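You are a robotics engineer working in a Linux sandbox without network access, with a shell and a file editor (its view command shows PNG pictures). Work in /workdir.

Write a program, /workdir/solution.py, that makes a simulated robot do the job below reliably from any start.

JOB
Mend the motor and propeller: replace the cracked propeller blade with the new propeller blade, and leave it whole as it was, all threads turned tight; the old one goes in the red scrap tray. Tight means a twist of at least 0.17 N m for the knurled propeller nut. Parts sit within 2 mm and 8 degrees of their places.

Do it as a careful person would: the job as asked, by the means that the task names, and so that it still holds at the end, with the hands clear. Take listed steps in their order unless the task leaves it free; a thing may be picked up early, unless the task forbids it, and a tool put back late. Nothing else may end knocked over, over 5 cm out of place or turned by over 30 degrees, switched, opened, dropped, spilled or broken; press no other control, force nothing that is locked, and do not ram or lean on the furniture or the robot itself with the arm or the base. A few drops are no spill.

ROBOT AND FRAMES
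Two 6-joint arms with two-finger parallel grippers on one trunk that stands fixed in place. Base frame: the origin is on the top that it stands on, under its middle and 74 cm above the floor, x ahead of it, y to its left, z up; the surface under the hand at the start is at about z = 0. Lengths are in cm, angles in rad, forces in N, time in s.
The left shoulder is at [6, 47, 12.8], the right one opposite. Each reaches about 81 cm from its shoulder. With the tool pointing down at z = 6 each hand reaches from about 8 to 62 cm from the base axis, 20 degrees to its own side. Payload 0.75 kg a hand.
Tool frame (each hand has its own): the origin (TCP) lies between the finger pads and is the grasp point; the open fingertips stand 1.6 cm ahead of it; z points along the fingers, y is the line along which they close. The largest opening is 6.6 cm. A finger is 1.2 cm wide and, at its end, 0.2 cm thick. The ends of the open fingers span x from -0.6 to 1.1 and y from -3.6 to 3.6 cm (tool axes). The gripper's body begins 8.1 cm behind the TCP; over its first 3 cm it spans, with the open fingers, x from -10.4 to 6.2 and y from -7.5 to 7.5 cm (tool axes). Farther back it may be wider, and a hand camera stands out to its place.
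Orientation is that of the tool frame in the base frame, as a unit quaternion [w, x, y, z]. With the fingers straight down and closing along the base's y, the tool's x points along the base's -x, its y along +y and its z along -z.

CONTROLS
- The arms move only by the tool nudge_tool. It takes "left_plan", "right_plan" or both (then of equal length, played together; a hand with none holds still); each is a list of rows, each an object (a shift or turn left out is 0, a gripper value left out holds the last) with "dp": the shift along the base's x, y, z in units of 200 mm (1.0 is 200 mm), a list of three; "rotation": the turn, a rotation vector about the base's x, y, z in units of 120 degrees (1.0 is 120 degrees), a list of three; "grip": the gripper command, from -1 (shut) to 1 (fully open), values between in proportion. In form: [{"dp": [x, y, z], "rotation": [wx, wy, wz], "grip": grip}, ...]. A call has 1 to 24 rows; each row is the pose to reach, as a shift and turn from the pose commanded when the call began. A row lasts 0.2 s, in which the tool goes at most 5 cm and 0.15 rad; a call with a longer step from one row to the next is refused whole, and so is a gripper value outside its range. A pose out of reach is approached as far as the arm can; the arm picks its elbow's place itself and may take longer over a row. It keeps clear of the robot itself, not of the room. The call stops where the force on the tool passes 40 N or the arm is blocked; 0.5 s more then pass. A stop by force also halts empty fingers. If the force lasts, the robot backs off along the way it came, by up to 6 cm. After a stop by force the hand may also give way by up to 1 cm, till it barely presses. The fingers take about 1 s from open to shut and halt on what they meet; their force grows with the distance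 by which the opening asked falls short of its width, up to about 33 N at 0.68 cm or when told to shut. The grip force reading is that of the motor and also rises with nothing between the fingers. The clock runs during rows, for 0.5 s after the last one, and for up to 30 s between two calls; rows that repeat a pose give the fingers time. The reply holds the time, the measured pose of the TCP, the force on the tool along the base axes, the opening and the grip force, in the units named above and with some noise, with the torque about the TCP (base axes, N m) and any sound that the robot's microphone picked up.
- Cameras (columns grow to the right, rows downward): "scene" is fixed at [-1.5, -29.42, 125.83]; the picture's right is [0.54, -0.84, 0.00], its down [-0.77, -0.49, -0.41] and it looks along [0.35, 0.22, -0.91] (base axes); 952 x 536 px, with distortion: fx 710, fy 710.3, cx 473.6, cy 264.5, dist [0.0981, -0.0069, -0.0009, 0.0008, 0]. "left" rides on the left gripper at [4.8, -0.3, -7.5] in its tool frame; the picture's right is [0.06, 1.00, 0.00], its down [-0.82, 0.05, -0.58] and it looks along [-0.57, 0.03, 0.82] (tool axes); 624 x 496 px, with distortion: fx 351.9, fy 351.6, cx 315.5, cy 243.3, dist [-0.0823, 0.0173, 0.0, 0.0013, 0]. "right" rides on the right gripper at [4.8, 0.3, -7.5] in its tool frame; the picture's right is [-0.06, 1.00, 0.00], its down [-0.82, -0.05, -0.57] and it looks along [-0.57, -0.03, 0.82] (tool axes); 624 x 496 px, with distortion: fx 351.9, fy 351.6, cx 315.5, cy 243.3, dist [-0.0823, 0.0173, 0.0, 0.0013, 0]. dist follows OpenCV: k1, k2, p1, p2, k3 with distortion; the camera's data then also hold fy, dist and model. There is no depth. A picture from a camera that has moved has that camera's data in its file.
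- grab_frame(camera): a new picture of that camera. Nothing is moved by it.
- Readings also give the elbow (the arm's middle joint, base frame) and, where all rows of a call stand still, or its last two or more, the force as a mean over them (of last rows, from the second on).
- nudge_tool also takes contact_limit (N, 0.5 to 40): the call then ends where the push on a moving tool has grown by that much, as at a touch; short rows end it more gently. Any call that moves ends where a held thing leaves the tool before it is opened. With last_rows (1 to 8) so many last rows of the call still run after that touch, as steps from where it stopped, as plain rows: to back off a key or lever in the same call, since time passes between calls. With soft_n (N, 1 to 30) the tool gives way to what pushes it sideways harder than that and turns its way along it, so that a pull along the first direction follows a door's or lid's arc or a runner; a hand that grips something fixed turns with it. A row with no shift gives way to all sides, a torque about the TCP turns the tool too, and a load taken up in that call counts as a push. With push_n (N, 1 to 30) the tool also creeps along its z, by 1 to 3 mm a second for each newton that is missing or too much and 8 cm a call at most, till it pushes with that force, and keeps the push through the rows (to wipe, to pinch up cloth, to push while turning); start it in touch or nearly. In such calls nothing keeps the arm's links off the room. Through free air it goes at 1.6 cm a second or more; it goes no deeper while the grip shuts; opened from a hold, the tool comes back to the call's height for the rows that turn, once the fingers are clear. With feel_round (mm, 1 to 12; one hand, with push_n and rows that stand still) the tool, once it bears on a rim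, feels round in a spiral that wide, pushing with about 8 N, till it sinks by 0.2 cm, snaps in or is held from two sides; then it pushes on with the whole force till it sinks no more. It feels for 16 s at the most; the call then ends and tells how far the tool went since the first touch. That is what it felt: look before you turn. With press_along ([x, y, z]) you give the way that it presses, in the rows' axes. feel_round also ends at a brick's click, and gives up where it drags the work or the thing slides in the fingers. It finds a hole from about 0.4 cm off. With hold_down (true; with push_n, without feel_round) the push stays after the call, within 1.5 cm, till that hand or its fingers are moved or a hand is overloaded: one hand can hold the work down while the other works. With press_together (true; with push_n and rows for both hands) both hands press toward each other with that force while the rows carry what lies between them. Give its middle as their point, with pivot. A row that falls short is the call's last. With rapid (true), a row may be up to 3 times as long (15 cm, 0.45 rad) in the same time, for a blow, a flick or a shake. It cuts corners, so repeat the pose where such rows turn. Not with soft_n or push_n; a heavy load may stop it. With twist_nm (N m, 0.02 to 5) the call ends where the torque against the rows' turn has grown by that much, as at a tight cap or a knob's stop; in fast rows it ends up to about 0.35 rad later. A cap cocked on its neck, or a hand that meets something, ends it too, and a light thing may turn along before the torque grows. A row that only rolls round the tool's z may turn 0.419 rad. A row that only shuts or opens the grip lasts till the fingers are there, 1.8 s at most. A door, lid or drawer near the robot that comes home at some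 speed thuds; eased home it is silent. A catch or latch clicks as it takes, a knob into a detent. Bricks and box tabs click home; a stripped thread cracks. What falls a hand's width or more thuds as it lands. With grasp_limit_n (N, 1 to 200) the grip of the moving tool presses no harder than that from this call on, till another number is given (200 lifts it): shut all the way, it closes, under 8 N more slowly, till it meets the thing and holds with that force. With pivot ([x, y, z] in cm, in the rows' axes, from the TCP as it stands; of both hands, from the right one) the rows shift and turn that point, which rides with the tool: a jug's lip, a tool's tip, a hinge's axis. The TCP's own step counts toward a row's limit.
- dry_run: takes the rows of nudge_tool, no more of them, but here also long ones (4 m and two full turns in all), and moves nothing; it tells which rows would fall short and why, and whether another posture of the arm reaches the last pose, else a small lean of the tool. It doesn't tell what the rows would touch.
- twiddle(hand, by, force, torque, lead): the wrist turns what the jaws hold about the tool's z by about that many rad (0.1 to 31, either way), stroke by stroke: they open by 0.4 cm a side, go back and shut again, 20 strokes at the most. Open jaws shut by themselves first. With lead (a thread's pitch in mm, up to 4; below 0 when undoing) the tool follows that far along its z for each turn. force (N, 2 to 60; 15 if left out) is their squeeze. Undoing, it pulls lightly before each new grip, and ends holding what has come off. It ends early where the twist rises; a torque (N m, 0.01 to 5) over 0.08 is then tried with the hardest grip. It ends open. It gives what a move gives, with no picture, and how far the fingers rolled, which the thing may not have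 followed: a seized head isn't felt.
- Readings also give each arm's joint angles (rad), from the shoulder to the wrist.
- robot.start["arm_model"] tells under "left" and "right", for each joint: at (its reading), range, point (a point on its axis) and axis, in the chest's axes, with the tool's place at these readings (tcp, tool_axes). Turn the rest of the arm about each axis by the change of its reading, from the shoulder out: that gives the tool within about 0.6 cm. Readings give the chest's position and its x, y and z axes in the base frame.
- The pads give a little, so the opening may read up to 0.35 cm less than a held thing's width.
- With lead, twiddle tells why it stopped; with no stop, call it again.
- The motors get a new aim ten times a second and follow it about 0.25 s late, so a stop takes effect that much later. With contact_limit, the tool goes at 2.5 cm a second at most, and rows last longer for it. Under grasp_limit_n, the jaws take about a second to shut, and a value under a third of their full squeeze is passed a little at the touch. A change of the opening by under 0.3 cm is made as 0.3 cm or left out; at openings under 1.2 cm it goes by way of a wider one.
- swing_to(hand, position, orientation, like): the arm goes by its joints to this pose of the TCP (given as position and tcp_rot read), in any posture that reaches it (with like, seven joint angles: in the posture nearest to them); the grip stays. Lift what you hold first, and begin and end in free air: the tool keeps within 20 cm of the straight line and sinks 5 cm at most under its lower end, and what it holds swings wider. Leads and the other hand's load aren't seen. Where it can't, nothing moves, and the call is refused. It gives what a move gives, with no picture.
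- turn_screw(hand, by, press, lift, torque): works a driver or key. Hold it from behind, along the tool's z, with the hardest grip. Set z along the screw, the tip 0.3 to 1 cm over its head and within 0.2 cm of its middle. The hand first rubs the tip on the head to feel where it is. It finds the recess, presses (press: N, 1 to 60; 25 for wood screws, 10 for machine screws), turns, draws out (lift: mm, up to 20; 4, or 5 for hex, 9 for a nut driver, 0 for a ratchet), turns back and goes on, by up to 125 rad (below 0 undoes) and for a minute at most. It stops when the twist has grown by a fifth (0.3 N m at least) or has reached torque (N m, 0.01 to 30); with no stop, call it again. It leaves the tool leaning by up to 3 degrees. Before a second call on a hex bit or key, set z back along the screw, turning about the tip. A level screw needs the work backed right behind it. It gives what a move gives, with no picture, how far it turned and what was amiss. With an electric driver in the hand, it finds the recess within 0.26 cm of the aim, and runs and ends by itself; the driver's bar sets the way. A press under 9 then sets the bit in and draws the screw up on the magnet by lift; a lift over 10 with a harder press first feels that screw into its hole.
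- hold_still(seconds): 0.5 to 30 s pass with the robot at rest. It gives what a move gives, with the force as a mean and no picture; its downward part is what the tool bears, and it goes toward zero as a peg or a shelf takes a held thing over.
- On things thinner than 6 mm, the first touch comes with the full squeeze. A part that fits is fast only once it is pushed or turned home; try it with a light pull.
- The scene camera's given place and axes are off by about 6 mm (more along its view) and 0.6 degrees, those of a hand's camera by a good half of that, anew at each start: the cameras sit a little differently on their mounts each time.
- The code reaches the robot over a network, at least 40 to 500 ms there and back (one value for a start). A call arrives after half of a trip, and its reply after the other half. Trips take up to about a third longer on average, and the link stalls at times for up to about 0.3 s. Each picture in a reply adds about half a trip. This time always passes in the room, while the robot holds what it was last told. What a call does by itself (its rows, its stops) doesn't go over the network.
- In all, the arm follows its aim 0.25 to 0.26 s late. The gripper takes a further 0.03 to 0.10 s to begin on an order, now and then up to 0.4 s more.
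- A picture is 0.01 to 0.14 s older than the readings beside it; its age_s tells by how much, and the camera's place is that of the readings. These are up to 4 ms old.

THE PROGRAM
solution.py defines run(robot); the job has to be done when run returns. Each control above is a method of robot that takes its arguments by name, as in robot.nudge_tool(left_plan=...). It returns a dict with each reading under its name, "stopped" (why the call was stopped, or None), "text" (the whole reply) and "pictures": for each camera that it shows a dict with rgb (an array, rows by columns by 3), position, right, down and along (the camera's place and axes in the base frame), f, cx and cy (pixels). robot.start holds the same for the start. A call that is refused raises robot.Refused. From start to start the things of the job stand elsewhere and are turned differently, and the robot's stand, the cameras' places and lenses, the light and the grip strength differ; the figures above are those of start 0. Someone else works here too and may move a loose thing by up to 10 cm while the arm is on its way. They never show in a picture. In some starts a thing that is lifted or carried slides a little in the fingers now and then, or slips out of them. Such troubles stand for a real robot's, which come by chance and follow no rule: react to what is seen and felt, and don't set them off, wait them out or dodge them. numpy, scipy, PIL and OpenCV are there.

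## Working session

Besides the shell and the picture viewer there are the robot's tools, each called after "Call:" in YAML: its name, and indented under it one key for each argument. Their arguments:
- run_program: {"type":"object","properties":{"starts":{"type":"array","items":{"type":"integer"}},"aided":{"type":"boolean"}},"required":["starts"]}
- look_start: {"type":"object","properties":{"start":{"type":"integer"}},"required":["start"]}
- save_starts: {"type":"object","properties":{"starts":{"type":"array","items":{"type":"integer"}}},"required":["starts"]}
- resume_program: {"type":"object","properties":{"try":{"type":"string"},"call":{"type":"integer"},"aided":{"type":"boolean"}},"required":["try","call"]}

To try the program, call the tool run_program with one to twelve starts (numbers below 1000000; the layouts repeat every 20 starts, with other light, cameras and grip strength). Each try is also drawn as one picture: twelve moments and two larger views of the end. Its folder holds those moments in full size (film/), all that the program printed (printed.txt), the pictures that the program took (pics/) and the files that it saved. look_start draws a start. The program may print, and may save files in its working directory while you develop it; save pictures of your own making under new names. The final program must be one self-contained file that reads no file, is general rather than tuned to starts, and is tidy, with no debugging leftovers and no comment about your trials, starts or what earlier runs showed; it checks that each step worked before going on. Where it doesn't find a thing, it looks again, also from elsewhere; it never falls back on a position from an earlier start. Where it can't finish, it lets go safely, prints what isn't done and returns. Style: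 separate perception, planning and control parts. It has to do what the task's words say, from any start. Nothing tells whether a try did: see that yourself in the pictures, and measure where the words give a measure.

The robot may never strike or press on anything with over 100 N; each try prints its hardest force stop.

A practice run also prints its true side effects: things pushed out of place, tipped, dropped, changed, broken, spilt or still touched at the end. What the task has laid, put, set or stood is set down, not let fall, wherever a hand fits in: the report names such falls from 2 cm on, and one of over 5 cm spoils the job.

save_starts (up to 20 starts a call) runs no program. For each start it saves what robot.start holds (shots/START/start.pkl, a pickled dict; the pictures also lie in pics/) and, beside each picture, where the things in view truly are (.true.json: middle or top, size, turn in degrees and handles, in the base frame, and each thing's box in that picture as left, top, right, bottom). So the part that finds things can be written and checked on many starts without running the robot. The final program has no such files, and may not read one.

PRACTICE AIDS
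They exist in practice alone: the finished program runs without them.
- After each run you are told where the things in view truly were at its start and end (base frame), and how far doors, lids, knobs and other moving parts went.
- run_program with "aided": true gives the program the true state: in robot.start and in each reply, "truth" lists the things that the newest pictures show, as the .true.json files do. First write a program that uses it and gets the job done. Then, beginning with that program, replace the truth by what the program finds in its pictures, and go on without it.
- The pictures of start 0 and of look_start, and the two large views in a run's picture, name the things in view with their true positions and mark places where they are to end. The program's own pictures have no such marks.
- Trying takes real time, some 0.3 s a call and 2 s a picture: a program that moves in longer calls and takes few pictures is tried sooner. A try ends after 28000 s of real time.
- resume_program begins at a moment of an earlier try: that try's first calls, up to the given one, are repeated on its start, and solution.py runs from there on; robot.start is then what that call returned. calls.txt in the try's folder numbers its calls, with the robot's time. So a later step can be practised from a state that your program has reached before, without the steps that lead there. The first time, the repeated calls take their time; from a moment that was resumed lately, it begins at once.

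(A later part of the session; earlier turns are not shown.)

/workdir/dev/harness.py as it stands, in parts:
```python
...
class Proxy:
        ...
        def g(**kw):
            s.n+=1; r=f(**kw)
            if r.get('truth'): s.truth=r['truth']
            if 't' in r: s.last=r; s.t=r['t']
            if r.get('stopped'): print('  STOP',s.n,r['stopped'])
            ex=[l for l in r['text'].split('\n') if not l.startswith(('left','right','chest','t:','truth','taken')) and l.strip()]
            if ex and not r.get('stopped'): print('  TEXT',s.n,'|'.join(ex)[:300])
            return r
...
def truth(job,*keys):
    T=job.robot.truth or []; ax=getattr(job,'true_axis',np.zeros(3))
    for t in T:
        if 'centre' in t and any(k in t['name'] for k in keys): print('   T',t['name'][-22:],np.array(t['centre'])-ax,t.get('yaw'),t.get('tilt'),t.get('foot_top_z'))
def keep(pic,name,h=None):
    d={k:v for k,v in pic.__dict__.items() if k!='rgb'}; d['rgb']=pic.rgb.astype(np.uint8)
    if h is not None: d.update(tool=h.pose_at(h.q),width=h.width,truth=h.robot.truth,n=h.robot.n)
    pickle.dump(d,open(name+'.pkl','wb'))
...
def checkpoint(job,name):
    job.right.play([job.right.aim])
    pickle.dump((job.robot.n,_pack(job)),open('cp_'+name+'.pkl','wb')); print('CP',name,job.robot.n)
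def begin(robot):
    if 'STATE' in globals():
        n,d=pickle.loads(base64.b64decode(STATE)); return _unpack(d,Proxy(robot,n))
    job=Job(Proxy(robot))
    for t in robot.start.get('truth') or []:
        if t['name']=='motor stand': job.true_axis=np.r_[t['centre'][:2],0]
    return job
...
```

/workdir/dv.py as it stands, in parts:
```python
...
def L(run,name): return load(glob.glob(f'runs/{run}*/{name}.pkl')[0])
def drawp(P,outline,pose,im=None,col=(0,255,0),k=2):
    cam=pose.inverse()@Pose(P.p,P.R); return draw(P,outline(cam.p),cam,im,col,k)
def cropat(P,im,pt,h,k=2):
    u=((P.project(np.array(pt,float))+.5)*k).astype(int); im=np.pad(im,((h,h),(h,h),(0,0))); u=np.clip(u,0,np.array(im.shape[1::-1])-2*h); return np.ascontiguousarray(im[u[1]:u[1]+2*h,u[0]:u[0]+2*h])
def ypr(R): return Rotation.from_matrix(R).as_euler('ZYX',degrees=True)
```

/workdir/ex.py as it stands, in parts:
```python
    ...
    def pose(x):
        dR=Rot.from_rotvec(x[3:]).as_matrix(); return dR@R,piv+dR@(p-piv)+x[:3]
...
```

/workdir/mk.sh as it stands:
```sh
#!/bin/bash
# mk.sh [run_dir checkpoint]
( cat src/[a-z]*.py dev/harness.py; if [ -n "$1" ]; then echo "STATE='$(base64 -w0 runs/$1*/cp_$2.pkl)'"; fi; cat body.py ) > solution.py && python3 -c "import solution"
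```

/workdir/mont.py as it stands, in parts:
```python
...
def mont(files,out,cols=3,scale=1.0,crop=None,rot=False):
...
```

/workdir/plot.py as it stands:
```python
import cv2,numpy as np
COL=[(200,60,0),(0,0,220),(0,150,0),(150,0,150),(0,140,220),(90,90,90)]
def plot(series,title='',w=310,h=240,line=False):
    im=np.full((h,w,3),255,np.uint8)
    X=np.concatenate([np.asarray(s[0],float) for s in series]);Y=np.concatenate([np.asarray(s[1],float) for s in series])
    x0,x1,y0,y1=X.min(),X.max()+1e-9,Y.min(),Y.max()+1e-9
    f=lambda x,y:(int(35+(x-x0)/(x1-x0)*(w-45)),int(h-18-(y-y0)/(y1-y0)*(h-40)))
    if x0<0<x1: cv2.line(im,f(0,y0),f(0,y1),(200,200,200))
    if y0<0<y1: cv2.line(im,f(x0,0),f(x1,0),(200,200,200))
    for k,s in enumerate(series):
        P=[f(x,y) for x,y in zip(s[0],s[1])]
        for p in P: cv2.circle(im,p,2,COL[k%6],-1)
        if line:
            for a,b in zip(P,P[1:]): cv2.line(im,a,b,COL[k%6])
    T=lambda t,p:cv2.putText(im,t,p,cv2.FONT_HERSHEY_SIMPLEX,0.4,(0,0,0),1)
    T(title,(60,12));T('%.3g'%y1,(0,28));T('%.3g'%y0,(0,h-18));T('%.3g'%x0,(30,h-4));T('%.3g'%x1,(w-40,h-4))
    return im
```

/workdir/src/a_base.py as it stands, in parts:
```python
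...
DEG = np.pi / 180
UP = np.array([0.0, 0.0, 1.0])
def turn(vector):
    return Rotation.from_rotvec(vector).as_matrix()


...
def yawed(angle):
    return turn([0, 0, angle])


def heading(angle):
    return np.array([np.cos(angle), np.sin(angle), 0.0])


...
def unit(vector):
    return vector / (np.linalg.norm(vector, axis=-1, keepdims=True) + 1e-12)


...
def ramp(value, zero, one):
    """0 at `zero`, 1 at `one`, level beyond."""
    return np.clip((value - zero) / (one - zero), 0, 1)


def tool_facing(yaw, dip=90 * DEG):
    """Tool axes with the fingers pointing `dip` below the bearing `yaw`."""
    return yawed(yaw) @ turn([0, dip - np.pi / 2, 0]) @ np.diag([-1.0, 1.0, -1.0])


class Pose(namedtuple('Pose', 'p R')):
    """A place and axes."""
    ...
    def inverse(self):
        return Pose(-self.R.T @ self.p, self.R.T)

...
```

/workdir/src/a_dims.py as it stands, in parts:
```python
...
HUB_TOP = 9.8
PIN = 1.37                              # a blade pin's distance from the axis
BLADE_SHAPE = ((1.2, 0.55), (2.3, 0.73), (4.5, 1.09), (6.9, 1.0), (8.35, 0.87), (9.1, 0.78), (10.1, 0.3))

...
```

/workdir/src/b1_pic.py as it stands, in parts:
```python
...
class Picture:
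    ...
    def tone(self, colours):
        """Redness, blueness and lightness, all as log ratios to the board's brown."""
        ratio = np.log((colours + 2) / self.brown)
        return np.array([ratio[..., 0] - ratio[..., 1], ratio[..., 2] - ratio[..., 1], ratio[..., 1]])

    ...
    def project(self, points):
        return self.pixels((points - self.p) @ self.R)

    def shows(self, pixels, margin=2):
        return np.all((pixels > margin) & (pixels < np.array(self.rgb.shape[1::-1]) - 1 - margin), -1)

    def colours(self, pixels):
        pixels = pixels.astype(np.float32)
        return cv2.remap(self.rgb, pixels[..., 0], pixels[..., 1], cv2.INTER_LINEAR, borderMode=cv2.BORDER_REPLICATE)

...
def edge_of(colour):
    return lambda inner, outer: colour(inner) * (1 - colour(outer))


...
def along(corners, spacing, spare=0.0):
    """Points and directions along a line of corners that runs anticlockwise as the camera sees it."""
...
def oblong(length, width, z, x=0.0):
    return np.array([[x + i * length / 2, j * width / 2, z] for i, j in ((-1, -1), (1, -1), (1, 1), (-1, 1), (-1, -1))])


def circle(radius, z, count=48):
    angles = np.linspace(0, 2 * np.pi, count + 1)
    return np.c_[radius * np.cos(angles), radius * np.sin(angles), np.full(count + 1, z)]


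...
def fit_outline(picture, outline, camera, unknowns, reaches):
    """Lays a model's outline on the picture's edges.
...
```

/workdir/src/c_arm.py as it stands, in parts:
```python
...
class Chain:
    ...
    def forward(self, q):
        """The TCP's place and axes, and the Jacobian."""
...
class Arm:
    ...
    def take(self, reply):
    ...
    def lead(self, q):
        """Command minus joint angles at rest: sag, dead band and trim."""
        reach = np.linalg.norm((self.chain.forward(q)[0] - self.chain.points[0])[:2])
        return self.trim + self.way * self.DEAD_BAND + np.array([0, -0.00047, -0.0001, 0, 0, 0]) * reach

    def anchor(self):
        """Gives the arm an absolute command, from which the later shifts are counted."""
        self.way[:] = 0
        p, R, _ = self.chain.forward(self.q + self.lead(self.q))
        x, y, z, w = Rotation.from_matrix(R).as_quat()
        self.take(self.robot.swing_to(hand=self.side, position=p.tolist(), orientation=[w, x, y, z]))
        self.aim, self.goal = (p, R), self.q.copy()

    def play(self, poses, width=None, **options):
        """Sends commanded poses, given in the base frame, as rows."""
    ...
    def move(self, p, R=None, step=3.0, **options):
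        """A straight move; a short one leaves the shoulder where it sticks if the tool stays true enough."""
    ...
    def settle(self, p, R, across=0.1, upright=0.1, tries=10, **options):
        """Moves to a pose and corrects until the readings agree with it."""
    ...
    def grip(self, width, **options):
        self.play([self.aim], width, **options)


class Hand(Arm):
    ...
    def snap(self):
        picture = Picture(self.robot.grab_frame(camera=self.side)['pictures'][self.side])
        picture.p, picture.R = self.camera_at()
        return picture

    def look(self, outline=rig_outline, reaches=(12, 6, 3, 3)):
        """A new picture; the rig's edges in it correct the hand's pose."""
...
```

View /workdir/tmp/m.png

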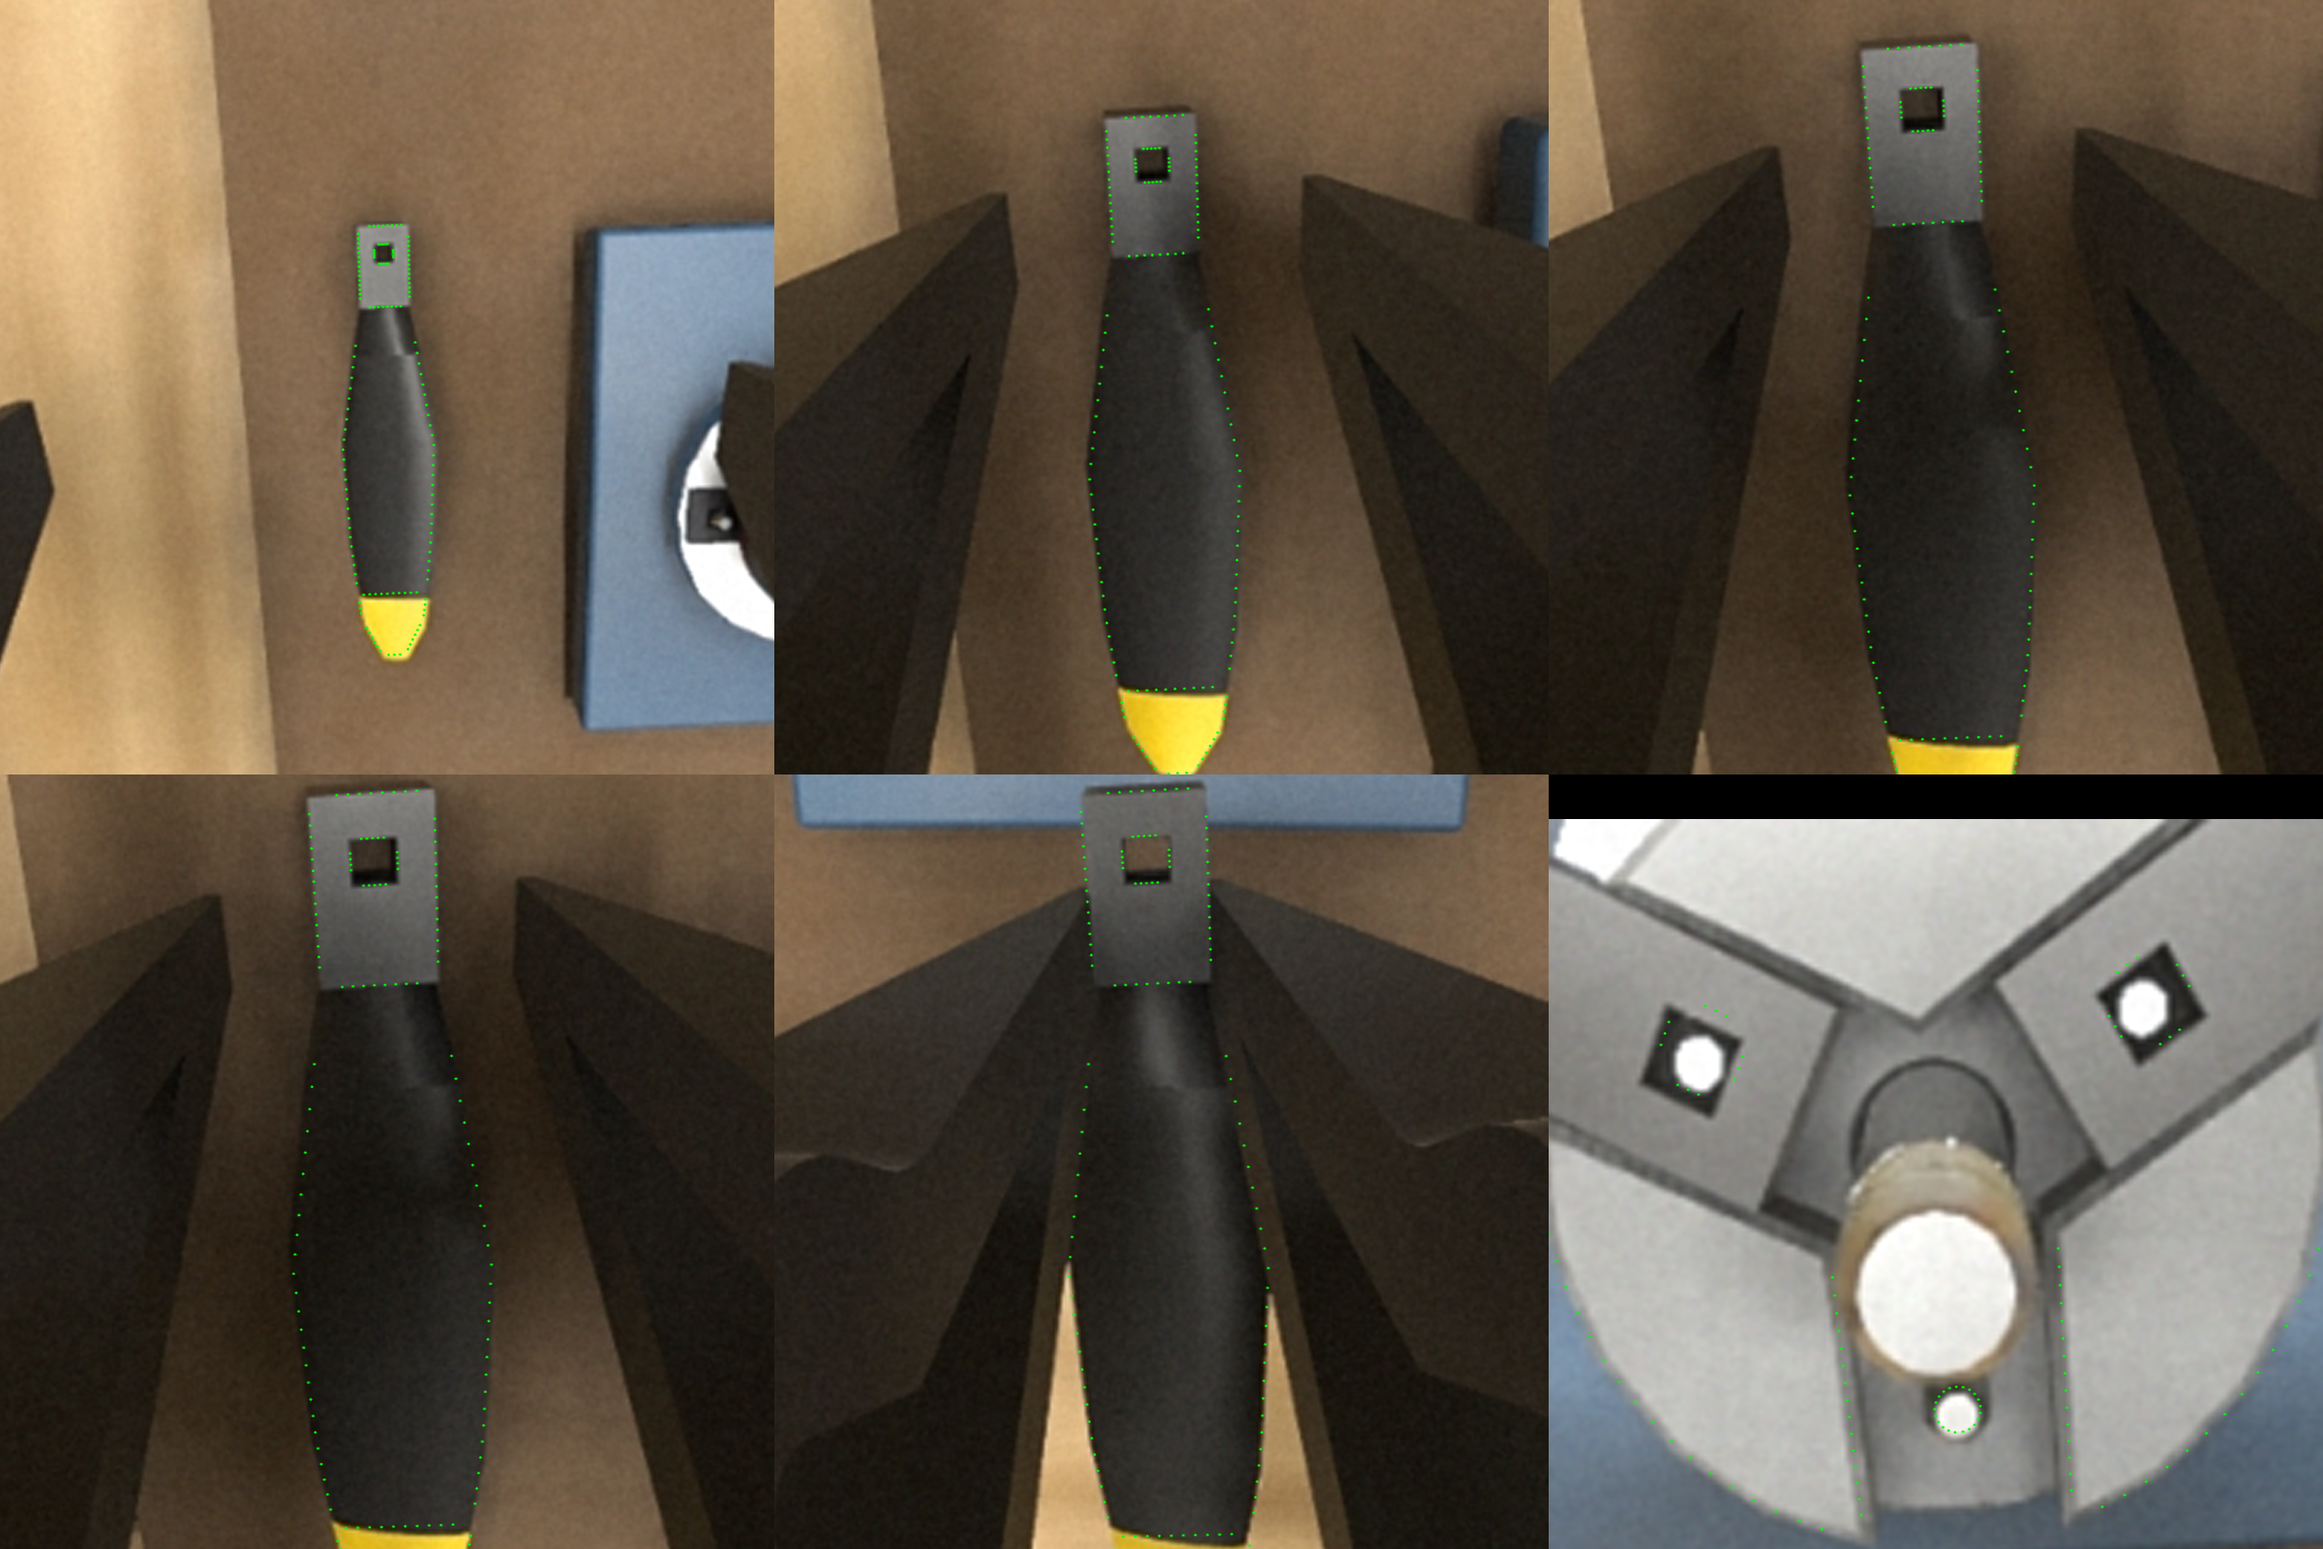

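```bash
cd /workdir; cat > src/b3_things.py <<'E'
# ---------------------------------------------------------------------------
# Perception: the parts
# ---------------------------------------------------------------------------
def locate(picture, outline, pose, span, yaw_span=0.0):
    """The level shift and turn of `pose`, within ±span and ±yaw_span, at which the picture shows the outline best."""
    edges = outline((picture.p - pose.p) @ pose.R)
    pixel = np.linalg.norm(picture.p - pose.p) / picture.focal[0]
    size = max(np.abs(points[:, :2]).max() for points, _, _ in edges)
    grid = lambda span, step: np.linspace(-span, span, 2 * int(np.ceil(span / step)) + 1)
    shifts = np.stack(np.meshgrid(grid(span, 1.5 * pixel), grid(span, 1.5 * pixel), [0.0]), -1).reshape(-1, 3)
    best = -1, pose
    for yaw in grid(yaw_span, 2 * pixel / size):
        R, score = yawed(yaw) @ pose.R, 0
        for points, directions, test in edges:
            points = pose.p + points @ R.T
            normals = unit(picture.project(points + 1e-3 * directions @ R.T) - picture.project(points))[:, ::-1] * [-1, 1]
            pixels = picture.project(points + shifts[:, None])
            inner, outer = (picture.tone(picture.colours(pixels + k * normals)) for k in (-1.5, 1.5))
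            liking = test(inner, outer) * (1 + ramp(np.linalg.norm(inner - outer, axis=0), 0, 1))
            score = score + (liking * picture.shows(pixels)).sum(1) / np.sqrt(len(points))
        if score.max() > best[0]:
            best = score.max(), Pose(pose.p + shifts[score.argmax()], R)
    return best[1]


def fit_pose(picture, outline, pose, leeway, reaches=(4, 3, 2)):
    """A thing's pose from its outline, starting from `pose`; leeway is in cm and degrees, in the thing's axes."""
    leeway = np.array(leeway) * np.repeat([1, DEG], 3)
    moved = lambda x: pose @ Pose(leeway[:3] * x[:3], turn(leeway[3:] * x[3:]))
    x, _, agreeing = fit_outline(picture, outline, lambda x: moved(x).inverse() @ Pose(picture.p, picture.R), 6, reaches)
    return moved(x), agreeing


def root_outline(eye):
    """A blade's root block and its hole; the origin is the hole's upper end, x points to the tip."""
    return [(*along(oblong(1.75, 1.1, 0, 0.275), 0.1, 0.15), any_edge),
            (*along(oblong(0.42, 0.42, 0), 0.05, 0.1), any_edge)]


def blade_outline(eye):
    """The whole blade: root, hole, foil and yellow tip."""
    side = np.array([[x, -y, -0.36] for x, y in BLADE_SHAPE])
    shape = np.vstack([side, side[::-1] * [1, -1, 1]])
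    tip = shape[shape[:, 0] >= BLADE_SHAPE[-3][0]]
    points, directions = along(shape, 0.25)
    foil = (points[:, 0] > 2) & (points[:, 0] < tip[0, 0] - 0.2)
    return root_outline(eye) + [(points[foil], directions[foil], darker_edge),
                                (*along(np.vstack([tip, tip[:1]]), 0.15, 0.1), edge_of(is_yellow))]


def hub_outline(eye):
    """Rim, slot walls and pins; the origin lies on the axis at the hub's top, x runs along the empty slot."""
    rim = circle(2.2, 0, 180)
    edges = [along(rim[10:51], 0.15), along(rim[130:171], 0.15)]
    edges += [along([[0.37, 0.64, 0], [2.1, 0.64, 0]], 0.1, 0.15), along([[2.1, -0.64, 0], [0.37, -0.64, 0]], 0.1, 0.15)]
    pins = [along(circle(0.135, 0) + PIN * heading(k * 120 * DEG), 0.04) for k in range(3)]
    return [(*edge, any_edge) for edge in edges] + [(*edge, lighter_edge) for edge in pins]
E
sed -i 's/(8.35, 0.87), (9.1, 0.78), (10.1, 0.3))/(8.4, 0.9), (9.15, 0.78), (10.15, 0.3))/' src/a_dims.py
cat > an13.py <<'E'
exec(open('dv.py').read())
import time
np.set_printoptions(precision=3)
ims=[]
for n in ('h0','h1','h2','h3'):
    P=L('027',n); g=Pose(np.array([-9.5,0.8+4.78,2.06]),yawed(-90*DEG)@turn([0,1.5*DEG,0]))
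    t=time.time(); g=locate(P,blade_outline,g,0.4,3*DEG); t=time.time()-t
    q,a=fit_pose(P,blade_outline,g,(0.3,0.3,0.03,3,0.5,3)); print(n,round(t,2),g.p,q.p,ypr(q.R),a)
T=Pose(*P.tool); inh=T.inverse()@q; print(inh.p,ypr(tool_facing(0).T@inh.R.T))
for n in ('h4','h5','i0','i1'):
    P=L('027',n); T=Pose(*P.tool); g=locate(P,root_outline,T@inh,0.3)
    q,a=fit_pose(P,blade_outline,g,(0.2,0.2,0.1,1,3,2)); h=T.inverse()@q; print(n,q.p,ypr(q.R),a,h.p,ypr(h.R.T@tool_facing(0).T))
for r,n in (('026','s0'),('026','s1'),('027','i1')):
    P=L(r,n); t=time.time(); g=locate(P,hub_outline,Pose(np.array([0,0,9.8]),yawed(np.pi)),0.3,10*DEG); t=time.time()-t
    q,a=fit_pose(P,hub_outline,g,(0.2,0.2,0.05,0.5,0.5,5)); print(n,round(t,2),g.p,q.p,ypr(q.R),a,q.p+q.R[:,0]*PIN)
    ims.append(cropat(P,drawp(P,hub_outline,q,k=4),q.p,300,4))
mont(ims,'tmp/m.png',3)
E
python3 an13.py
```

```text
h0 0.03 [-9.4   5.58  2.06] [-9.437  5.631  2.065] [-90.461   1.219  -1.052] [1.   1.   0.34 1.  ]
h1 0.12 [-9.5   5.63  2.06] [-9.451  5.662  2.071] [-90.253   1.286  -0.571] [1.    1.    0.24  0.806]
h2 0.24 [-9.46  5.66  2.06] [-9.437  5.692  2.091] [-90.206   1.253  -0.154] [0.978 1.    0.26  0.677]
h3 0.24 [-9.46  5.66  2.06] [-9.442  5.683  2.09 ] [-90.206   1.516   0.094] [1.    1.    0.28  0.677]
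[1.22  0.079 1.231] [-0.012 12.01   0.286]
h4 [-9.519  5.7    2.136] [-89.878   0.384   0.117] [0.956 1.    0.38  0.613] [1.205 0.005 1.231] [-0.178 13.206 -0.388]
h5 [-9.486  5.589  5.107] [-90.058   0.789   0.376] [1.    1.    0.54  0.581] [1.2   0.001 1.242] [-0.235 13.251 -0.437]
i0 [-6.067  0.176 16.939] [-176.784   -0.921   -0.208] [0.933 0.667 0.72  0.613] [1.192 0.002 1.262] [-0.173 13.37  -0.332]
i1 [-3.792 -0.245 12.325] [-176.296   -1.275    0.609] [0.733 0.722 0.78  0.581] [ 1.222 -0.005  1.211] [-0.245 12.994 -0.482]
s0 0.07 [-0.1 -0.1  9.8] [-0.115 -0.105  9.768] [-177.247    0.085   -0.021] [0.    0.05  1.    1.    0.81  0.857 0.952] [-1.484 -0.171  9.766]
s1 0.1 [-0.129 -0.086  9.8  ] [-0.144 -0.096  9.708] [-177.23     0.391    0.01 ] [0.05  0.1   0.933 0.933 0.905 0.905 0.952] [-1.512 -0.162  9.698]
i1 0.07 [ 0.  -0.1  9.8] [ 0.01  -0.097  9.817] [-177.017   -0.078   -0.024] [0.55 0.65 1.   1.   1.   0.   0.  ] [-1.359 -0.168  9.819]
```

View /workdir/tmp/m.png

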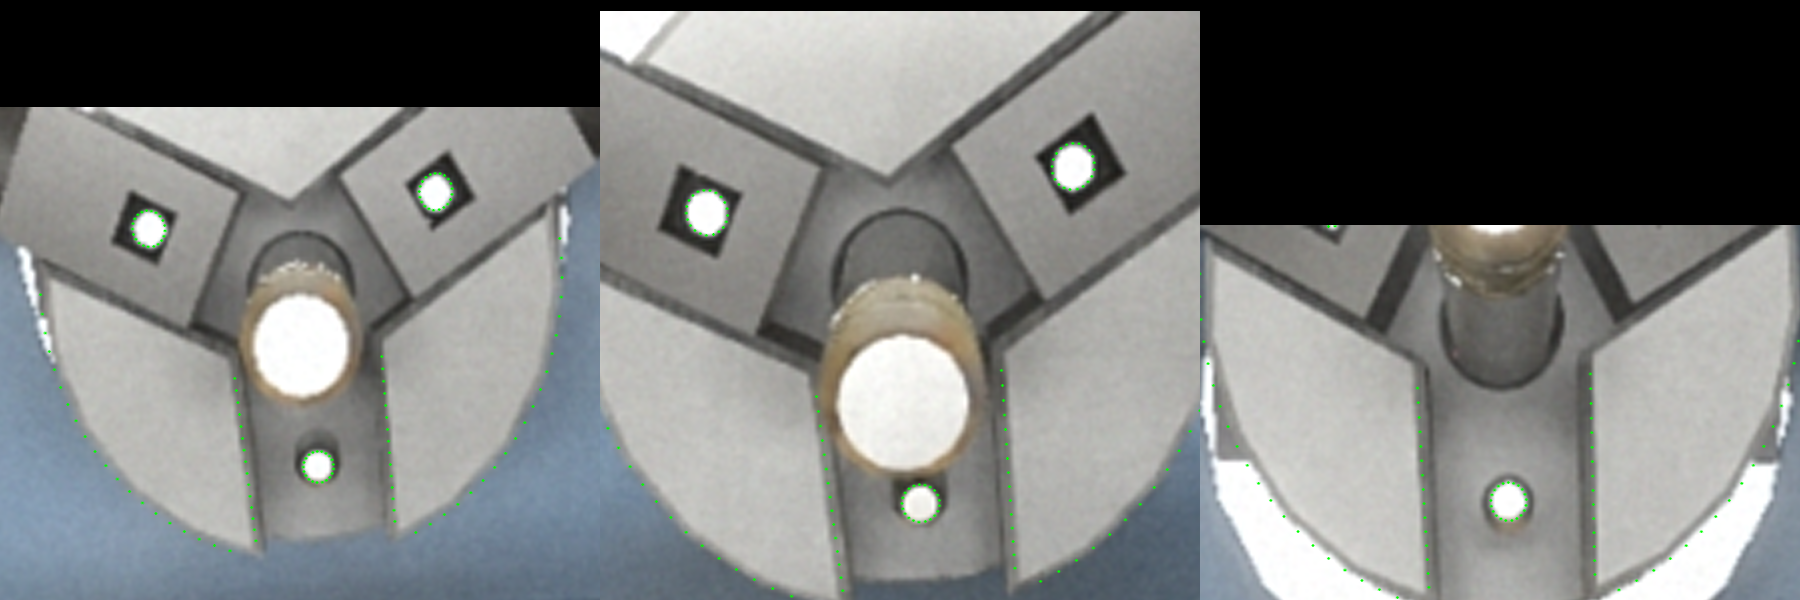

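```bash
cd /workdir; sed -i 's/rim = circle(2.2, 0, 180)/rim = circle(2.15, -0.03, 180)/' src/b3_things.py; sed -i 's/^PIN = 1.37 /PIN = 1.36 /' src/a_dims.py; cat > body.py <<'E'
def nearest_blade(job,near):
    T=job.robot.truth; st=job.true_axis
    c=[(np.array(t['centre'])-st,t['yaw'],t['tilt'],t['foot_top_z']) for t in T if t['name']=='propeller blade']
    return min(c,key=lambda b:np.linalg.norm(b[0][:2]-near[:2]))
def run(robot):
    job=begin(robot); L,R=job.left,job.right
    tool=lambda: Pose(R.p,R.R)
    held=Pose(np.array([1.205,0,1.235]),tool_facing(0,103.2*DEG).T)
    hub=Pose(np.array([0,-0.1,9.8]),yawed(183*DEG))
    aim=lambda out,up: hub@Pose(np.array([PIN+out,0,up]),np.eye(3))@held.inverse()
    R.settle(*aim(1.3,1.6),across=0.2,upright=0.3); P=R.look(); keep(P,'j0',R)
    hub,a=fit_pose(P,hub_outline,locate(P,hub_outline,hub,0.3,8*DEG),(0.2,0.2,0.03,0.1,0.1,5)); print(hub.p,hub.yaw/DEG,a)
    hub=Pose(hub.p,yawed(hub.yaw))
    blade=lambda: (hub.inverse()@tool()@held).p-[PIN,0,0]
    for k in range(14):
        R.move(*aim(0,1.1),rest=1,step=1.5); e=blade(); print(k,e,R.force)
        if np.hypot(*e[:2])<0.04 and abs(e[2]-1.1)<0.15: break
    keep(R.snap(),'j1',R)
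    checkpoint(job,'over')
    for z in (0.8,0.5,0.2,-0.1):
        R.move(*aim(0,z),rest=1,learn=False); print(z,blade(),R.force); keep(R.snap(),f'j2_{z}',R)
    print(nearest_blade(job,np.array([-6,0,0]))); truth(job,'hub')
    checkpoint(job,'in')
    R.grip(1.6); keep(R.snap(),'j3',R); print(nearest_blade(job,np.array([-6,0,0])))
    R.move(*aim(0,2)); keep(R.snap(),'j4',R); print(nearest_blade(job,np.array([-6,0,0]))); truth(job,'hub')
E
./mk.sh 027 held
```

```text
(no output)
```

Call:
resume_program:
  try: "027_start0"
  call: 413
  aided: true

```text
start 0: the program ran to its end; ended at 451 s after 19 calls; force stops 0; side effects: none; picture: runs/028_start0/film.png
truly, at the start (base frame, cm): black cross mount middle [33.0, -1.5, 4.8], turned -90.0 degrees; red motor bell middle [33.0, -1.5, 8.8], turned -90.0 degrees; silver drive collar middle [33.0, -1.5, 8.2], turned -90.0 degrees; grey propeller hub middle [33.0, -1.5, 9.2], turned 180.0 degrees; propeller blade middle [41.5, 16.4, 1.5], turned -90.0 degrees; propeller blade middle [36.1, -6.8, 9.3], turned -60.0 degrees; propeller blade middle [36.1, 3.8, 9.3], turned 60.0 degrees; blue hub plate middle [33.0, -1.5, 10.1], turned -90.0 degrees; white spinner back plate middle [33.0, -1.5, 10.9], turned -90.0 degrees; orange spinner middle [33.0, -1.5, 13.3], turned -90.0 degrees; cracked propeller blade middle [26.9, -1.5, 9.3], turned -180.0 degrees; red scrap tray top [45.5, -20.5, 1.6], turned 90.0 degrees; motor stand middle [33.0, -1.5, 3.0], turned -90.0 degrees; red scrap tray middle [45.5, -20.5, 2.3], turned -90.0 degrees; motor building board middle [37.0, -1.5, 0.6], turned -90.0 degrees; blue club t-shirt middle [30.0, -48.2, 5.3], its own corners (two of the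 hem, then the upper outer ends) [[42.1, -46.1, 5.5], [41.7, -52.6, 5.0], [33.0, -55.3, 5.1], [33.5, -41.0, 5.3]], the middle of its top edge [42.6, -48.2, 4.9], 27% lying open
truly, at the end (base frame, cm): black cross mount middle [33.0, -1.6, 4.8], turned -90.0 degrees; red motor bell middle [33.0, -1.7, 8.8], turned -92.0 degrees; grey propeller hub middle [33.0, -1.7, 9.2], turned -176.0 degrees; propeller blade middle [28.2, -1.7, 5.9], turned -176.0 degrees; propeller blade middle [36.3, -6.9, 9.0], turned -58.0 degrees; propeller blade middle [35.7, 3.7, 9.0], turned 63.0 degrees; blue hub plate middle [31.1, -17.3, 1.6], turned -150.0 degrees; white spinner back plate middle [23.5, -16.3, 1.7], turned -152.0 degrees; brass washer middle [34.9, -25.3, 1.5], turned -154.0 degrees; knurled propeller nut middle [30.2, -25.5, 1.8], turned -79.0 degrees; orange spinner middle [23.4, -25.6, 3.7], turned -150.0 degrees; cracked propeller blade middle [45.3, -20.6, 1.9], turned 89.0 degrees; red scrap tray top [45.1, -20.6, 1.6], turned 90.0 degrees; motor stand middle [33.0, -1.6, 3.0], turned -90.0 degrees; motor building board middle [37.0, -1.6, 0.6], turned -90.0 degrees; red scrap tray middle [45.1, -20.6, 2.3], turned -90.0 degrees
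[-0.03 -0.1   9.84] -177.0463637725151 [0.6 0.7 1.  1.  1.  1.  1. ]
0 [0.16 0.18 0.85] [-4.6 -6.5  0.1]
1 [0.03 0.03 1.07] [-0.6 -0.6 -1.7]
CP over 419
0.8 [-0.09 -0.2   1.06] [2.1 5.1 1.6]
0.5 [-0.1  -0.24  0.95] [2.  4.6 2.1]
0.2 [-0.13 -0.25  0.82] [2.  4.9 3.8]
-0.1 [-0.09 -0.26  0.8 ] [-3.3 -5.9  6.1]
(array([-6.1, -0.2, 10. ]), -177.0, 1, [9.5, 10.6])
   T grey propeller hub [-0.1 -0.1  9.2] -177.0 2 [8.5, 9.9]
   T blue hub plate [ -1.9 -15.8   1.6] -150.0 0 [1.2, 1.9]
CP in 428
(array([-4.8, -0.3,  5.9]), -177.0, 72, [0.7, 11.1])
(array([-4.8, -0.2,  5.9]), -176.0, 72, [0.7, 11.1])
   T grey propeller hub [ 0.  -0.2  9.2] -176.0 0 [8.6, 9.8]
   T blue hub plate [ -1.9 -15.8   1.6] -150.0 0 [1.2, 1.9]
```

```bash
cd /workdir; cat > body.py <<'E'
def nearest_blade(job,near):
    T=job.robot.truth; st=job.true_axis
    c=[(np.array(t['centre'])-st,t['yaw'],t['tilt'],t['foot_top_z']) for t in T if t['name']=='propeller blade']
    return min(c,key=lambda b:np.linalg.norm(b[0][:2]-near[:2]))
def run(robot):
    job=begin(robot); L,R=job.left,job.right
    tool=lambda: Pose(R.p,R.R)
    held=Pose(np.array([1.205,0,1.235]),tool_facing(0,103.2*DEG).T)
    hub=Pose(np.array([-0.03,-0.1,9.84]),yawed(183*DEG))
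    aim=lambda out,up: hub@Pose(np.array([PIN+out,0,up]),np.eye(3))@held.inverse()
    blade=lambda: (hub.inverse()@tool()@held).p-[PIN,0,0]
    R.take(robot.start); print('now',blade(),R.force)
    R.move(*aim(0,2.5)); R.settle(*aim(0,2.5)); q0=R.q.copy()
    for k in range(8):
        R.play([R.aim]); print('same',blade(),R.force,(R.q-q0)*1000)
    for k in range(3):
        R.play([R.aim]*6); print('same6',blade(),R.force,(R.q-q0)*1000)
    for k in range(3):
        R.take(job.robot.hold_still(seconds=1)); print('hold',blade(),R.force,(R.q-q0)*1000)
    for k in range(4):
        R.grip(0); print('grip',blade(),R.force,(R.q-q0)*1000)
    p0,R0=R.aim
    for k in range(8):
        R.play([(p0+[0,0,0.01*(k%2)],R0)]); print('tiny',blade(),R.force,(R.q-q0)*1000)
    for k in range(8):
        R.play([(p0+[0,0,0.1*(k%2)],R0)]); print('0.1',blade(),R.force,(R.q-q0)*1000)
E
./mk.sh 028 over
```

```text
(no output)
```

Call:
resume_program:
  try: "028_start0"
  call: 419
  aided: true

```text
start 0: the program ran to its end; ended at 475 s after 35 calls; force stops 0; side effects: prop blade is still touched; picture: runs/029_start0/film.png
truly, at the start (base frame, cm): black cross mount middle [33.0, -1.5, 4.8], turned -90.0 degrees; red motor bell middle [33.0, -1.5, 8.8], turned -90.0 degrees; silver drive collar middle [33.0, -1.5, 8.2], turned -90.0 degrees; grey propeller hub middle [33.0, -1.5, 9.2], turned 180.0 degrees; propeller blade middle [41.5, 16.4, 1.5], turned -90.0 degrees; propeller blade middle [36.1, -6.8, 9.3], turned -60.0 degrees; propeller blade middle [36.1, 3.8, 9.3], turned 60.0 degrees; blue hub plate middle [33.0, -1.5, 10.1], turned -90.0 degrees; white spinner back plate middle [33.0, -1.5, 10.9], turned -90.0 degrees; orange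 spinner middle [33.0, -1.5, 13.3], turned -90.0 degrees; cracked propeller blade middle [26.9, -1.5, 9.3], turned -180.0 degrees; red scrap tray top [45.5, -20.5, 1.6], turned 90.0 degrees; motor stand middle [33.0, -1.5, 3.0], turned -90.0 degrees; red scrap tray middle [45.5, -20.5, 2.3], turned -90.0 degrees; motor building board middle [37.0, -1.5, 0.6], turned -90.0 degrees; blue club t-shirt middle [30.0, -48.2, 5.3], its own corners (two of the hem, then the upper outer ends) [[42.1, -46.1, 5.5], [41.7, -52.6, 5.0], [33.0, -55.3, 5.1], [33.5, -41.0, 5.3]], the middle of its top edge [42.6, -48.2, 4.9], 27% lying open
truly, at the end (base frame, cm): black cross mount middle [33.0, -1.6, 4.8], turned -90.0 degrees; red motor bell middle [33.0, -1.7, 8.8], turned -92.0 degrees; silver drive collar middle [33.0, -1.7, 8.2], turned -90.0 degrees; grey propeller hub middle [32.9, -1.7, 9.2], turned -177.0 degrees; propeller blade middle [26.9, -2.0, 12.1], turned -177.0 degrees; propeller blade middle [36.1, -6.9, 9.0], turned -59.0 degrees; propeller blade middle [35.8, 3.7, 9.1], turned 62.0 degrees; blue hub plate middle [31.1, -17.3, 1.6], turned -150.0 degrees; white spinner back plate middle [23.5, -16.3, 1.7], turned -152.0 degrees; brass washer middle [34.9, -25.3, 1.5], turned -154.0 degrees; knurled propeller nut middle [30.2, -25.5, 1.8], turned -79.0 degrees; orange spinner middle [23.4, -25.6, 3.7], turned -150.0 degrees; cracked propeller blade middle [45.3, -20.6, 1.9], turned 89.0 degrees; red scrap tray top [45.1, -20.6, 1.6], turned 90.0 degrees; motor stand middle [33.0, -1.6, 3.0], turned -90.0 degrees; motor building board middle [37.0, -1.6, 0.6], turned -90.0 degrees
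09 -0.05  2.85] [-2.2 -5.1 -1.5] [ 0.06 -0.61 -7.45  0.07  3.67  1.26]
same [-0.1  -0.05  2.85] [-2.1 -4.2 -0.5] [-0.12 -0.45 -7.72  0.09  3.75  1.06]
same [-0.1  -0.06  2.86] [-2.4 -3.7 -2. ] [-0.03 -0.14 -8.56  0.1   4.29  1.07]
same [-0.11 -0.06  2.87] [-2.  -3.4 -1.9] [-0.03 -0.18 -8.83  0.1   4.6   1.03]
same6 [-0.12 -0.07  2.88] [-1.7 -2.9 -1.2] [-0.13  0.29 -9.94  0.13  5.22  0.84]
same6 [-0.13 -0.08  2.9 ] [-0.7 -2.4 -0.5] [ -0.22   0.72 -11.32   0.17   6.14   0.61]
same6 [-0.13 -0.08  2.9 ] [-0.6 -1.9  0.3] [ -0.22   0.72 -11.32   0.17   6.14   0.61]
hold [-0.14 -0.09  2.89] [-1.3 -1.8 -1.3] [ -0.32   1.28 -11.9    0.17   6.15   0.51]
hold [-0.14 -0.09  2.89] [-0.8 -1.   0.1] [ -0.32   1.28 -11.9    0.17   6.15   0.51]
hold [-0.14 -0.09  2.89] [-0.7 -1.6  0.1] [ -0.32   1.28 -11.9    0.17   6.15   0.51]
grip [-0.14 -0.09  2.89] [-1.9 -2.2  0.3] [ -0.32   1.28 -11.9    0.17   6.15   0.51]
grip [-0.14 -0.09  2.89] [-1.1 -0.9 -0.8] [ -0.32   1.28 -11.9    0.17   6.15   0.51]
grip [-0.14 -0.09  2.89] [ 0.1 -1.2 -1.2] [ -0.32   1.28 -11.9    0.17   6.15   0.51]
grip [-0.14 -0.09  2.89] [-1.7 -1.7 -0.2] [ -0.32   1.28 -11.9    0.17   6.15   0.51]
tiny [-0.15 -0.09  2.89] [-1.2 -1.6 -1.5] [ -0.51   1.45 -12.17   0.19   6.23   0.31]
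tiny [-0.15 -0.09  2.89] [0.3 1.2 0.6] [ -0.51   1.45 -12.17   0.19   6.23   0.31]
tiny [-0.15 -0.09  2.88] [ 0.9  1.5 -0.2] [ -0.51   1.49 -11.9    0.19   5.93   0.35]
tiny [-0.14 -0.09  2.88] [ 0.2 -1.4 -0.7] [ -0.32   1.32 -11.63   0.17   5.85   0.55]
tiny [-0.13 -0.06  2.88] [-0.7 -2.7 -0.3] [ -0.03   1.47 -11.91  -0.74   7.8    0.84]
tiny [-0.13 -0.06  2.89] [-1.  -0.7 -1.2] [ -0.03   1.43 -12.18  -0.73   8.11   0.79]
tiny [-0.13 -0.06  2.89] [0.1 1.7 0.9] [ -0.03   1.43 -12.18  -0.73   8.11   0.79]
tiny [-0.12 -0.06  2.88] [0.7 1.  0.8] [ -0.74   2.1  -13.48   1.17   9.52  -0.35]
0.1 [-0.11 -0.06  2.88] [0.  0.7 0.1] [ -0.56   1.93 -13.21   1.16   9.43  -0.15]
0.1 [-0.11 -0.06  2.87] [1.1 0.8 0.5] [ -0.56   1.97 -12.94   1.15   9.13  -0.1 ]
0.1 [-0.11 -0.06  2.87] [ 0.1  0.9 -0.3] [ -0.56   1.97 -12.94   1.15   9.13  -0.1 ]
0.1 [-0.11 -0.06  2.87] [-1.8 -2.3 -2.2] [ -0.56   1.97 -12.94   1.15   9.13  -0.1 ]
0.1 [-0.11 -0.06  2.87] [1.9 4.5 1.1] [ -0.56   1.97 -12.94   1.15   9.13  -0.1 ]
0.1 [-0.11 -0.05  2.86] [0.8 1.3 1.1] [ -0.65   1.66 -12.1    1.14   8.59  -0.12]
0.1 [-0.07  0.02  2.75] [1.6 6.  1. ] [ 0.21  1.75 -8.59 -0.8   8.74  1.27]
0.1 [-0.07  0.03  2.74] [ 0.3 -1.5 -0.6] [ 0.13  1.44 -7.76 -0.81  8.2   1.26]
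```

```bash
cd /workdir; head -20 runs/029*/printed.txt
```

```text
now [0.04 0.02 1.08] [-0.3 -1.8 -2.2]
same [-0.05 -0.01  2.79] [-2.5 -5.4 -2.7] [ 0.7  -1.5  -4.01 -0.85  2.89  0.25]
same [-0.06 -0.02  2.81] [-2.6 -6.5 -1.9] [ 0.6  -1.07 -5.38 -0.82  3.81  0.02]
same [-0.06 -0.01  2.82] [-2.4 -4.9 -1.9] [ 0.64 -1.01 -5.82 -0.9   4.32  2.02]
same [-0.07 -0.02  2.83] [-1.7 -4.5 -2.1] [ 0.54 -0.54 -6.92 -0.88  4.94  1.83]
same [-0.09 -0.05  2.85] [-2.2 -5.1 -1.5] [ 0.06 -0.61 -7.45  0.07  3.67  1.26]
same [-0.1  -0.05  2.85] [-2.1 -4.2 -0.5] [-0.12 -0.45 -7.72  0.09  3.75  1.06]
same [-0.1  -0.06  2.86] [-2.4 -3.7 -2. ] [-0.03 -0.14 -8.56  0.1   4.29  1.07]
same [-0.11 -0.06  2.87] [-2.  -3.4 -1.9] [-0.03 -0.18 -8.83  0.1   4.6   1.03]
same6 [-0.12 -0.07  2.88] [-1.7 -2.9 -1.2] [-0.13  0.29 -9.94  0.13  5.22  0.84]
same6 [-0.13 -0.08  2.9 ] [-0.7 -2.4 -0.5] [ -0.22   0.72 -11.32   0.17   6.14   0.61]
same6 [-0.13 -0.08  2.9 ] [-0.6 -1.9  0.3] [ -0.22   0.72 -11.32   0.17   6.14   0.61]
hold [-0.14 -0.09  2.89] [-1.3 -1.8 -1.3] [ -0.32   1.28 -11.9    0.17   6.15   0.51]
hold [-0.14 -0.09  2.89] [-0.8 -1.   0.1] [ -0.32   1.28 -11.9    0.17   6.15   0.51]
hold [-0.14 -0.09  2.89] [-0.7 -1.6  0.1] [ -0.32   1.28 -11.9    0.17   6.15   0.51]
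grip [-0.14 -0.09  2.89] [-1.9 -2.2  0.3] [ -0.32   1.28 -11.9    0.17   6.15   0.51]
grip [-0.14 -0.09  2.89] [-1.1 -0.9 -0.8] [ -0.32   1.28 -11.9    0.17   6.15   0.51]
grip [-0.14 -0.09  2.89] [ 0.1 -1.2 -1.2] [ -0.32   1.28 -11.9    0.17   6.15   0.51]
grip [-0.14 -0.09  2.89] [-1.7 -1.7 -0.2] [ -0.32   1.28 -11.9    0.17   6.15   0.51]
tiny [-0.15 -0.09  2.89] [-1.2 -1.6 -1.5] [ -0.51   1.45 -12.17   0.19   6.23   0.31]
```

```bash
cd /workdir; cat > body.py <<'E'
def nearest_blade(job,near):
    T=job.robot.truth; st=job.true_axis
    c=[(np.array(t['centre'])-st,t['yaw'],t['tilt'],t['foot_top_z']) for t in T if t['name']=='propeller blade']
    return min(c,key=lambda b:np.linalg.norm(b[0][:2]-near[:2]))
def run(robot):
    job=begin(robot); L,R=job.left,job.right
    tool=lambda: Pose(R.p,R.R)
    held=Pose(np.array([1.205,0,1.235]),tool_facing(0,103.2*DEG).T)
    hub=Pose(np.array([-0.03,-0.1,9.84]),yawed(183*DEG))
    aim=lambda out,up,y=0: hub@Pose(np.array([PIN+out,y,up]),np.eye(3))@held.inverse()
    blade=lambda: (hub.inverse()@tool()@held).p-[PIN,0,0]
    R.take(robot.start)
    for k,(x,y) in enumerate([(0,0),(0.15,0),(0,0.15),(-0.1,-0.15)]):
        R.settle(*aim(x,1.0,y),across=0.07,upright=0.15); print('from',blade()); t=job.robot.t
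        R.play([R.aim]*3,push_n=6,feel_round=3,press_along=[0,0,-1]); print('  to',blade(),R.force,job.robot.t-t); keep(R.snap(),f'k{k}',R); truth(job,'propeller hub')
        R.aim=R.chain.forward(R.q+R.lead(R.q))[:2]
        R.move(R.p+1.5*UP,learn=False); R.anchor()
        R.settle(*aim(1.3,1.6),across=0.3,upright=0.4); P=R.look()
        hub,a=fit_pose(P,hub_outline,locate(P,hub_outline,hub,0.3,12*DEG),(0.2,0.2,0.03,0.1,0.1,5)); hub=Pose(hub.p,yawed(hub.yaw))
        q,b=fit_pose(P,blade_outline,locate(P,root_outline,tool()@held,0.3),(0.2,0.2,0.05,1,3,2)); held=tool().inverse()@q
        print('  hub',hub.p,hub.yaw/DEG,a.min(),'held',held.p)
E
./mk.sh 028 over
```

```text
(no output)
```

Call:
resume_program:
  try: "028_start0"
  call: 419
  aided: true

```text
start 0: the program ran to its end; ended at 544 s after 42 calls; force stops 0; side effects: prop blade is still touched; picture: runs/030_start0/film.png
truly, at the start (base frame, cm): black cross mount middle [33.0, -1.5, 4.8], turned -90.0 degrees; red motor bell middle [33.0, -1.5, 8.8], turned -90.0 degrees; silver drive collar middle [33.0, -1.5, 8.2], turned -90.0 degrees; grey propeller hub middle [33.0, -1.5, 9.2], turned 180.0 degrees; propeller blade middle [41.5, 16.4, 1.5], turned -90.0 degrees; propeller blade middle [36.1, -6.8, 9.3], turned -60.0 degrees; propeller blade middle [36.1, 3.8, 9.3], turned 60.0 degrees; blue hub plate middle [33.0, -1.5, 10.1], turned -90.0 degrees; white spinner back plate middle [33.0, -1.5, 10.9], turned -90.0 degrees; orange spinner middle [33.0, -1.5, 13.3], turned -90.0 degrees; cracked propeller blade middle [26.9, -1.5, 9.3], turned -180.0 degrees; red scrap tray top [45.5, -20.5, 1.6], turned 90.0 degrees; motor stand middle [33.0, -1.5, 3.0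], turned -90.0 degrees; red scrap tray middle [45.5, -20.5, 2.3], turned -90.0 degrees; motor building board middle [37.0, -1.5, 0.6], turned -90.0 degrees; blue club t-shirt middle [30.0, -48.2, 5.3], its own corners (two of the hem, then the upper outer ends) [[42.1, -46.1, 5.5], [41.7, -52.6, 5.0], [33.0, -55.3, 5.1], [33.5, -41.0, 5.3]], the middle of its top edge [42.6, -48.2, 4.9], 27% lying open
truly, at the end (base frame, cm): black cross mount middle [33.1, -1.5, 4.8], turned -90.0 degrees; red motor bell middle [33.1, -1.5, 8.8], turned -89.0 degrees; silver drive collar middle [33.2, -1.5, 8.2], turned -89.0 degrees; grey propeller hub middle [33.2, -1.5, 9.2], turned -179.0 degrees; propeller blade middle [25.8, -1.8, 10.9], turned -177.0 degrees; propeller blade middle [38.1, -6.7, 3.2], turned -135.0 degrees; propeller blade middle [34.6, 6.0, 2.7], turned 45.0 degrees; blue hub plate middle [31.1, -17.2, 1.6], turned -150.0 degrees; white spinner back plate middle [23.5, -16.3, 1.7], turned -152.0 degrees; brass washer middle [34.9, -25.3, 1.5], turned -154.0 degrees; knurled propeller nut middle [30.2, -25.5, 1.8], turned -79.0 degrees; orange spinner middle [23.4, -25.6, 3.7], turned -150.0 degrees; cracked propeller blade middle [45.4, -20.6, 1.9], turned 89.0 degrees; red scrap tray top [45.2, -20.5, 1.6], turned 90.0 degrees; motor stand middle [33.1, -1.5, 3.0], turned -90.0 degrees; motor building board middle [37.0, -1.5, 0.6], turned -90.0 degrees
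from [0.04 0.02 1.08]
  TEXT 420 the right tool went since the first touch: [0.05, -0.05, 0.0]
  to [-0.   -0.07  0.39] [-5.8 -7.1  2.8] 461.1
   T grey propeller hub [ 0.  -0.1  9.2] -176.0 4 [8.5, 10.0]
  hub [ 0.04 -0.03  9.85] -174.77153976614787 0.6 held [ 1.2  -0.    1.23]
from [0.2  0.05 1.02]
  TEXT 430 the right tool went since the first touch: [-0.28, 0.16, -0.09]
  to [ 0.28 -0.32  0.31] [-2.2 -2.1 10.3] 18.0
   T grey propeller hub [-0.2  0.1  9.3] -178.0 7 [8.4, 10.1]
  hub [0.11 0.07 9.85] -175.7651440753167 0.6190476190476191 held [ 1.19 -0.    1.24]
from [-0.01  0.2   0.92]
  TEXT 442 the right tool went since the first touch: [-0.39, 0.05, -0.14]
  to [ 0.36 -0.04  0.3 ] [-0.7  0.2  8.6] 17.800000000000068
   T grey propeller hub [-0.2  0.   9.3] -178.0 7 [8.4, 10.1]
  hub [0.09 0.01 9.86] -177.3249661324416 0.5714285714285714 held [ 1.19 -0.    1.24]
from [-0.12 -0.18  0.98]
  TEXT 456 the right tool went since the first touch: [-0.56, 0.02, -0.55]
  to [ 0.43 -0.34  0.3 ] [ -6.1 -10.8   7.7] 17.399999999999977
   T grey propeller hub [-0.2  0.2  9.3] -179.0 9 [8.4, 10.3]
  hub [0.12 0.03 9.87] -178.46608152055688 0.45 held [ 1.17 -0.    1.25]
```

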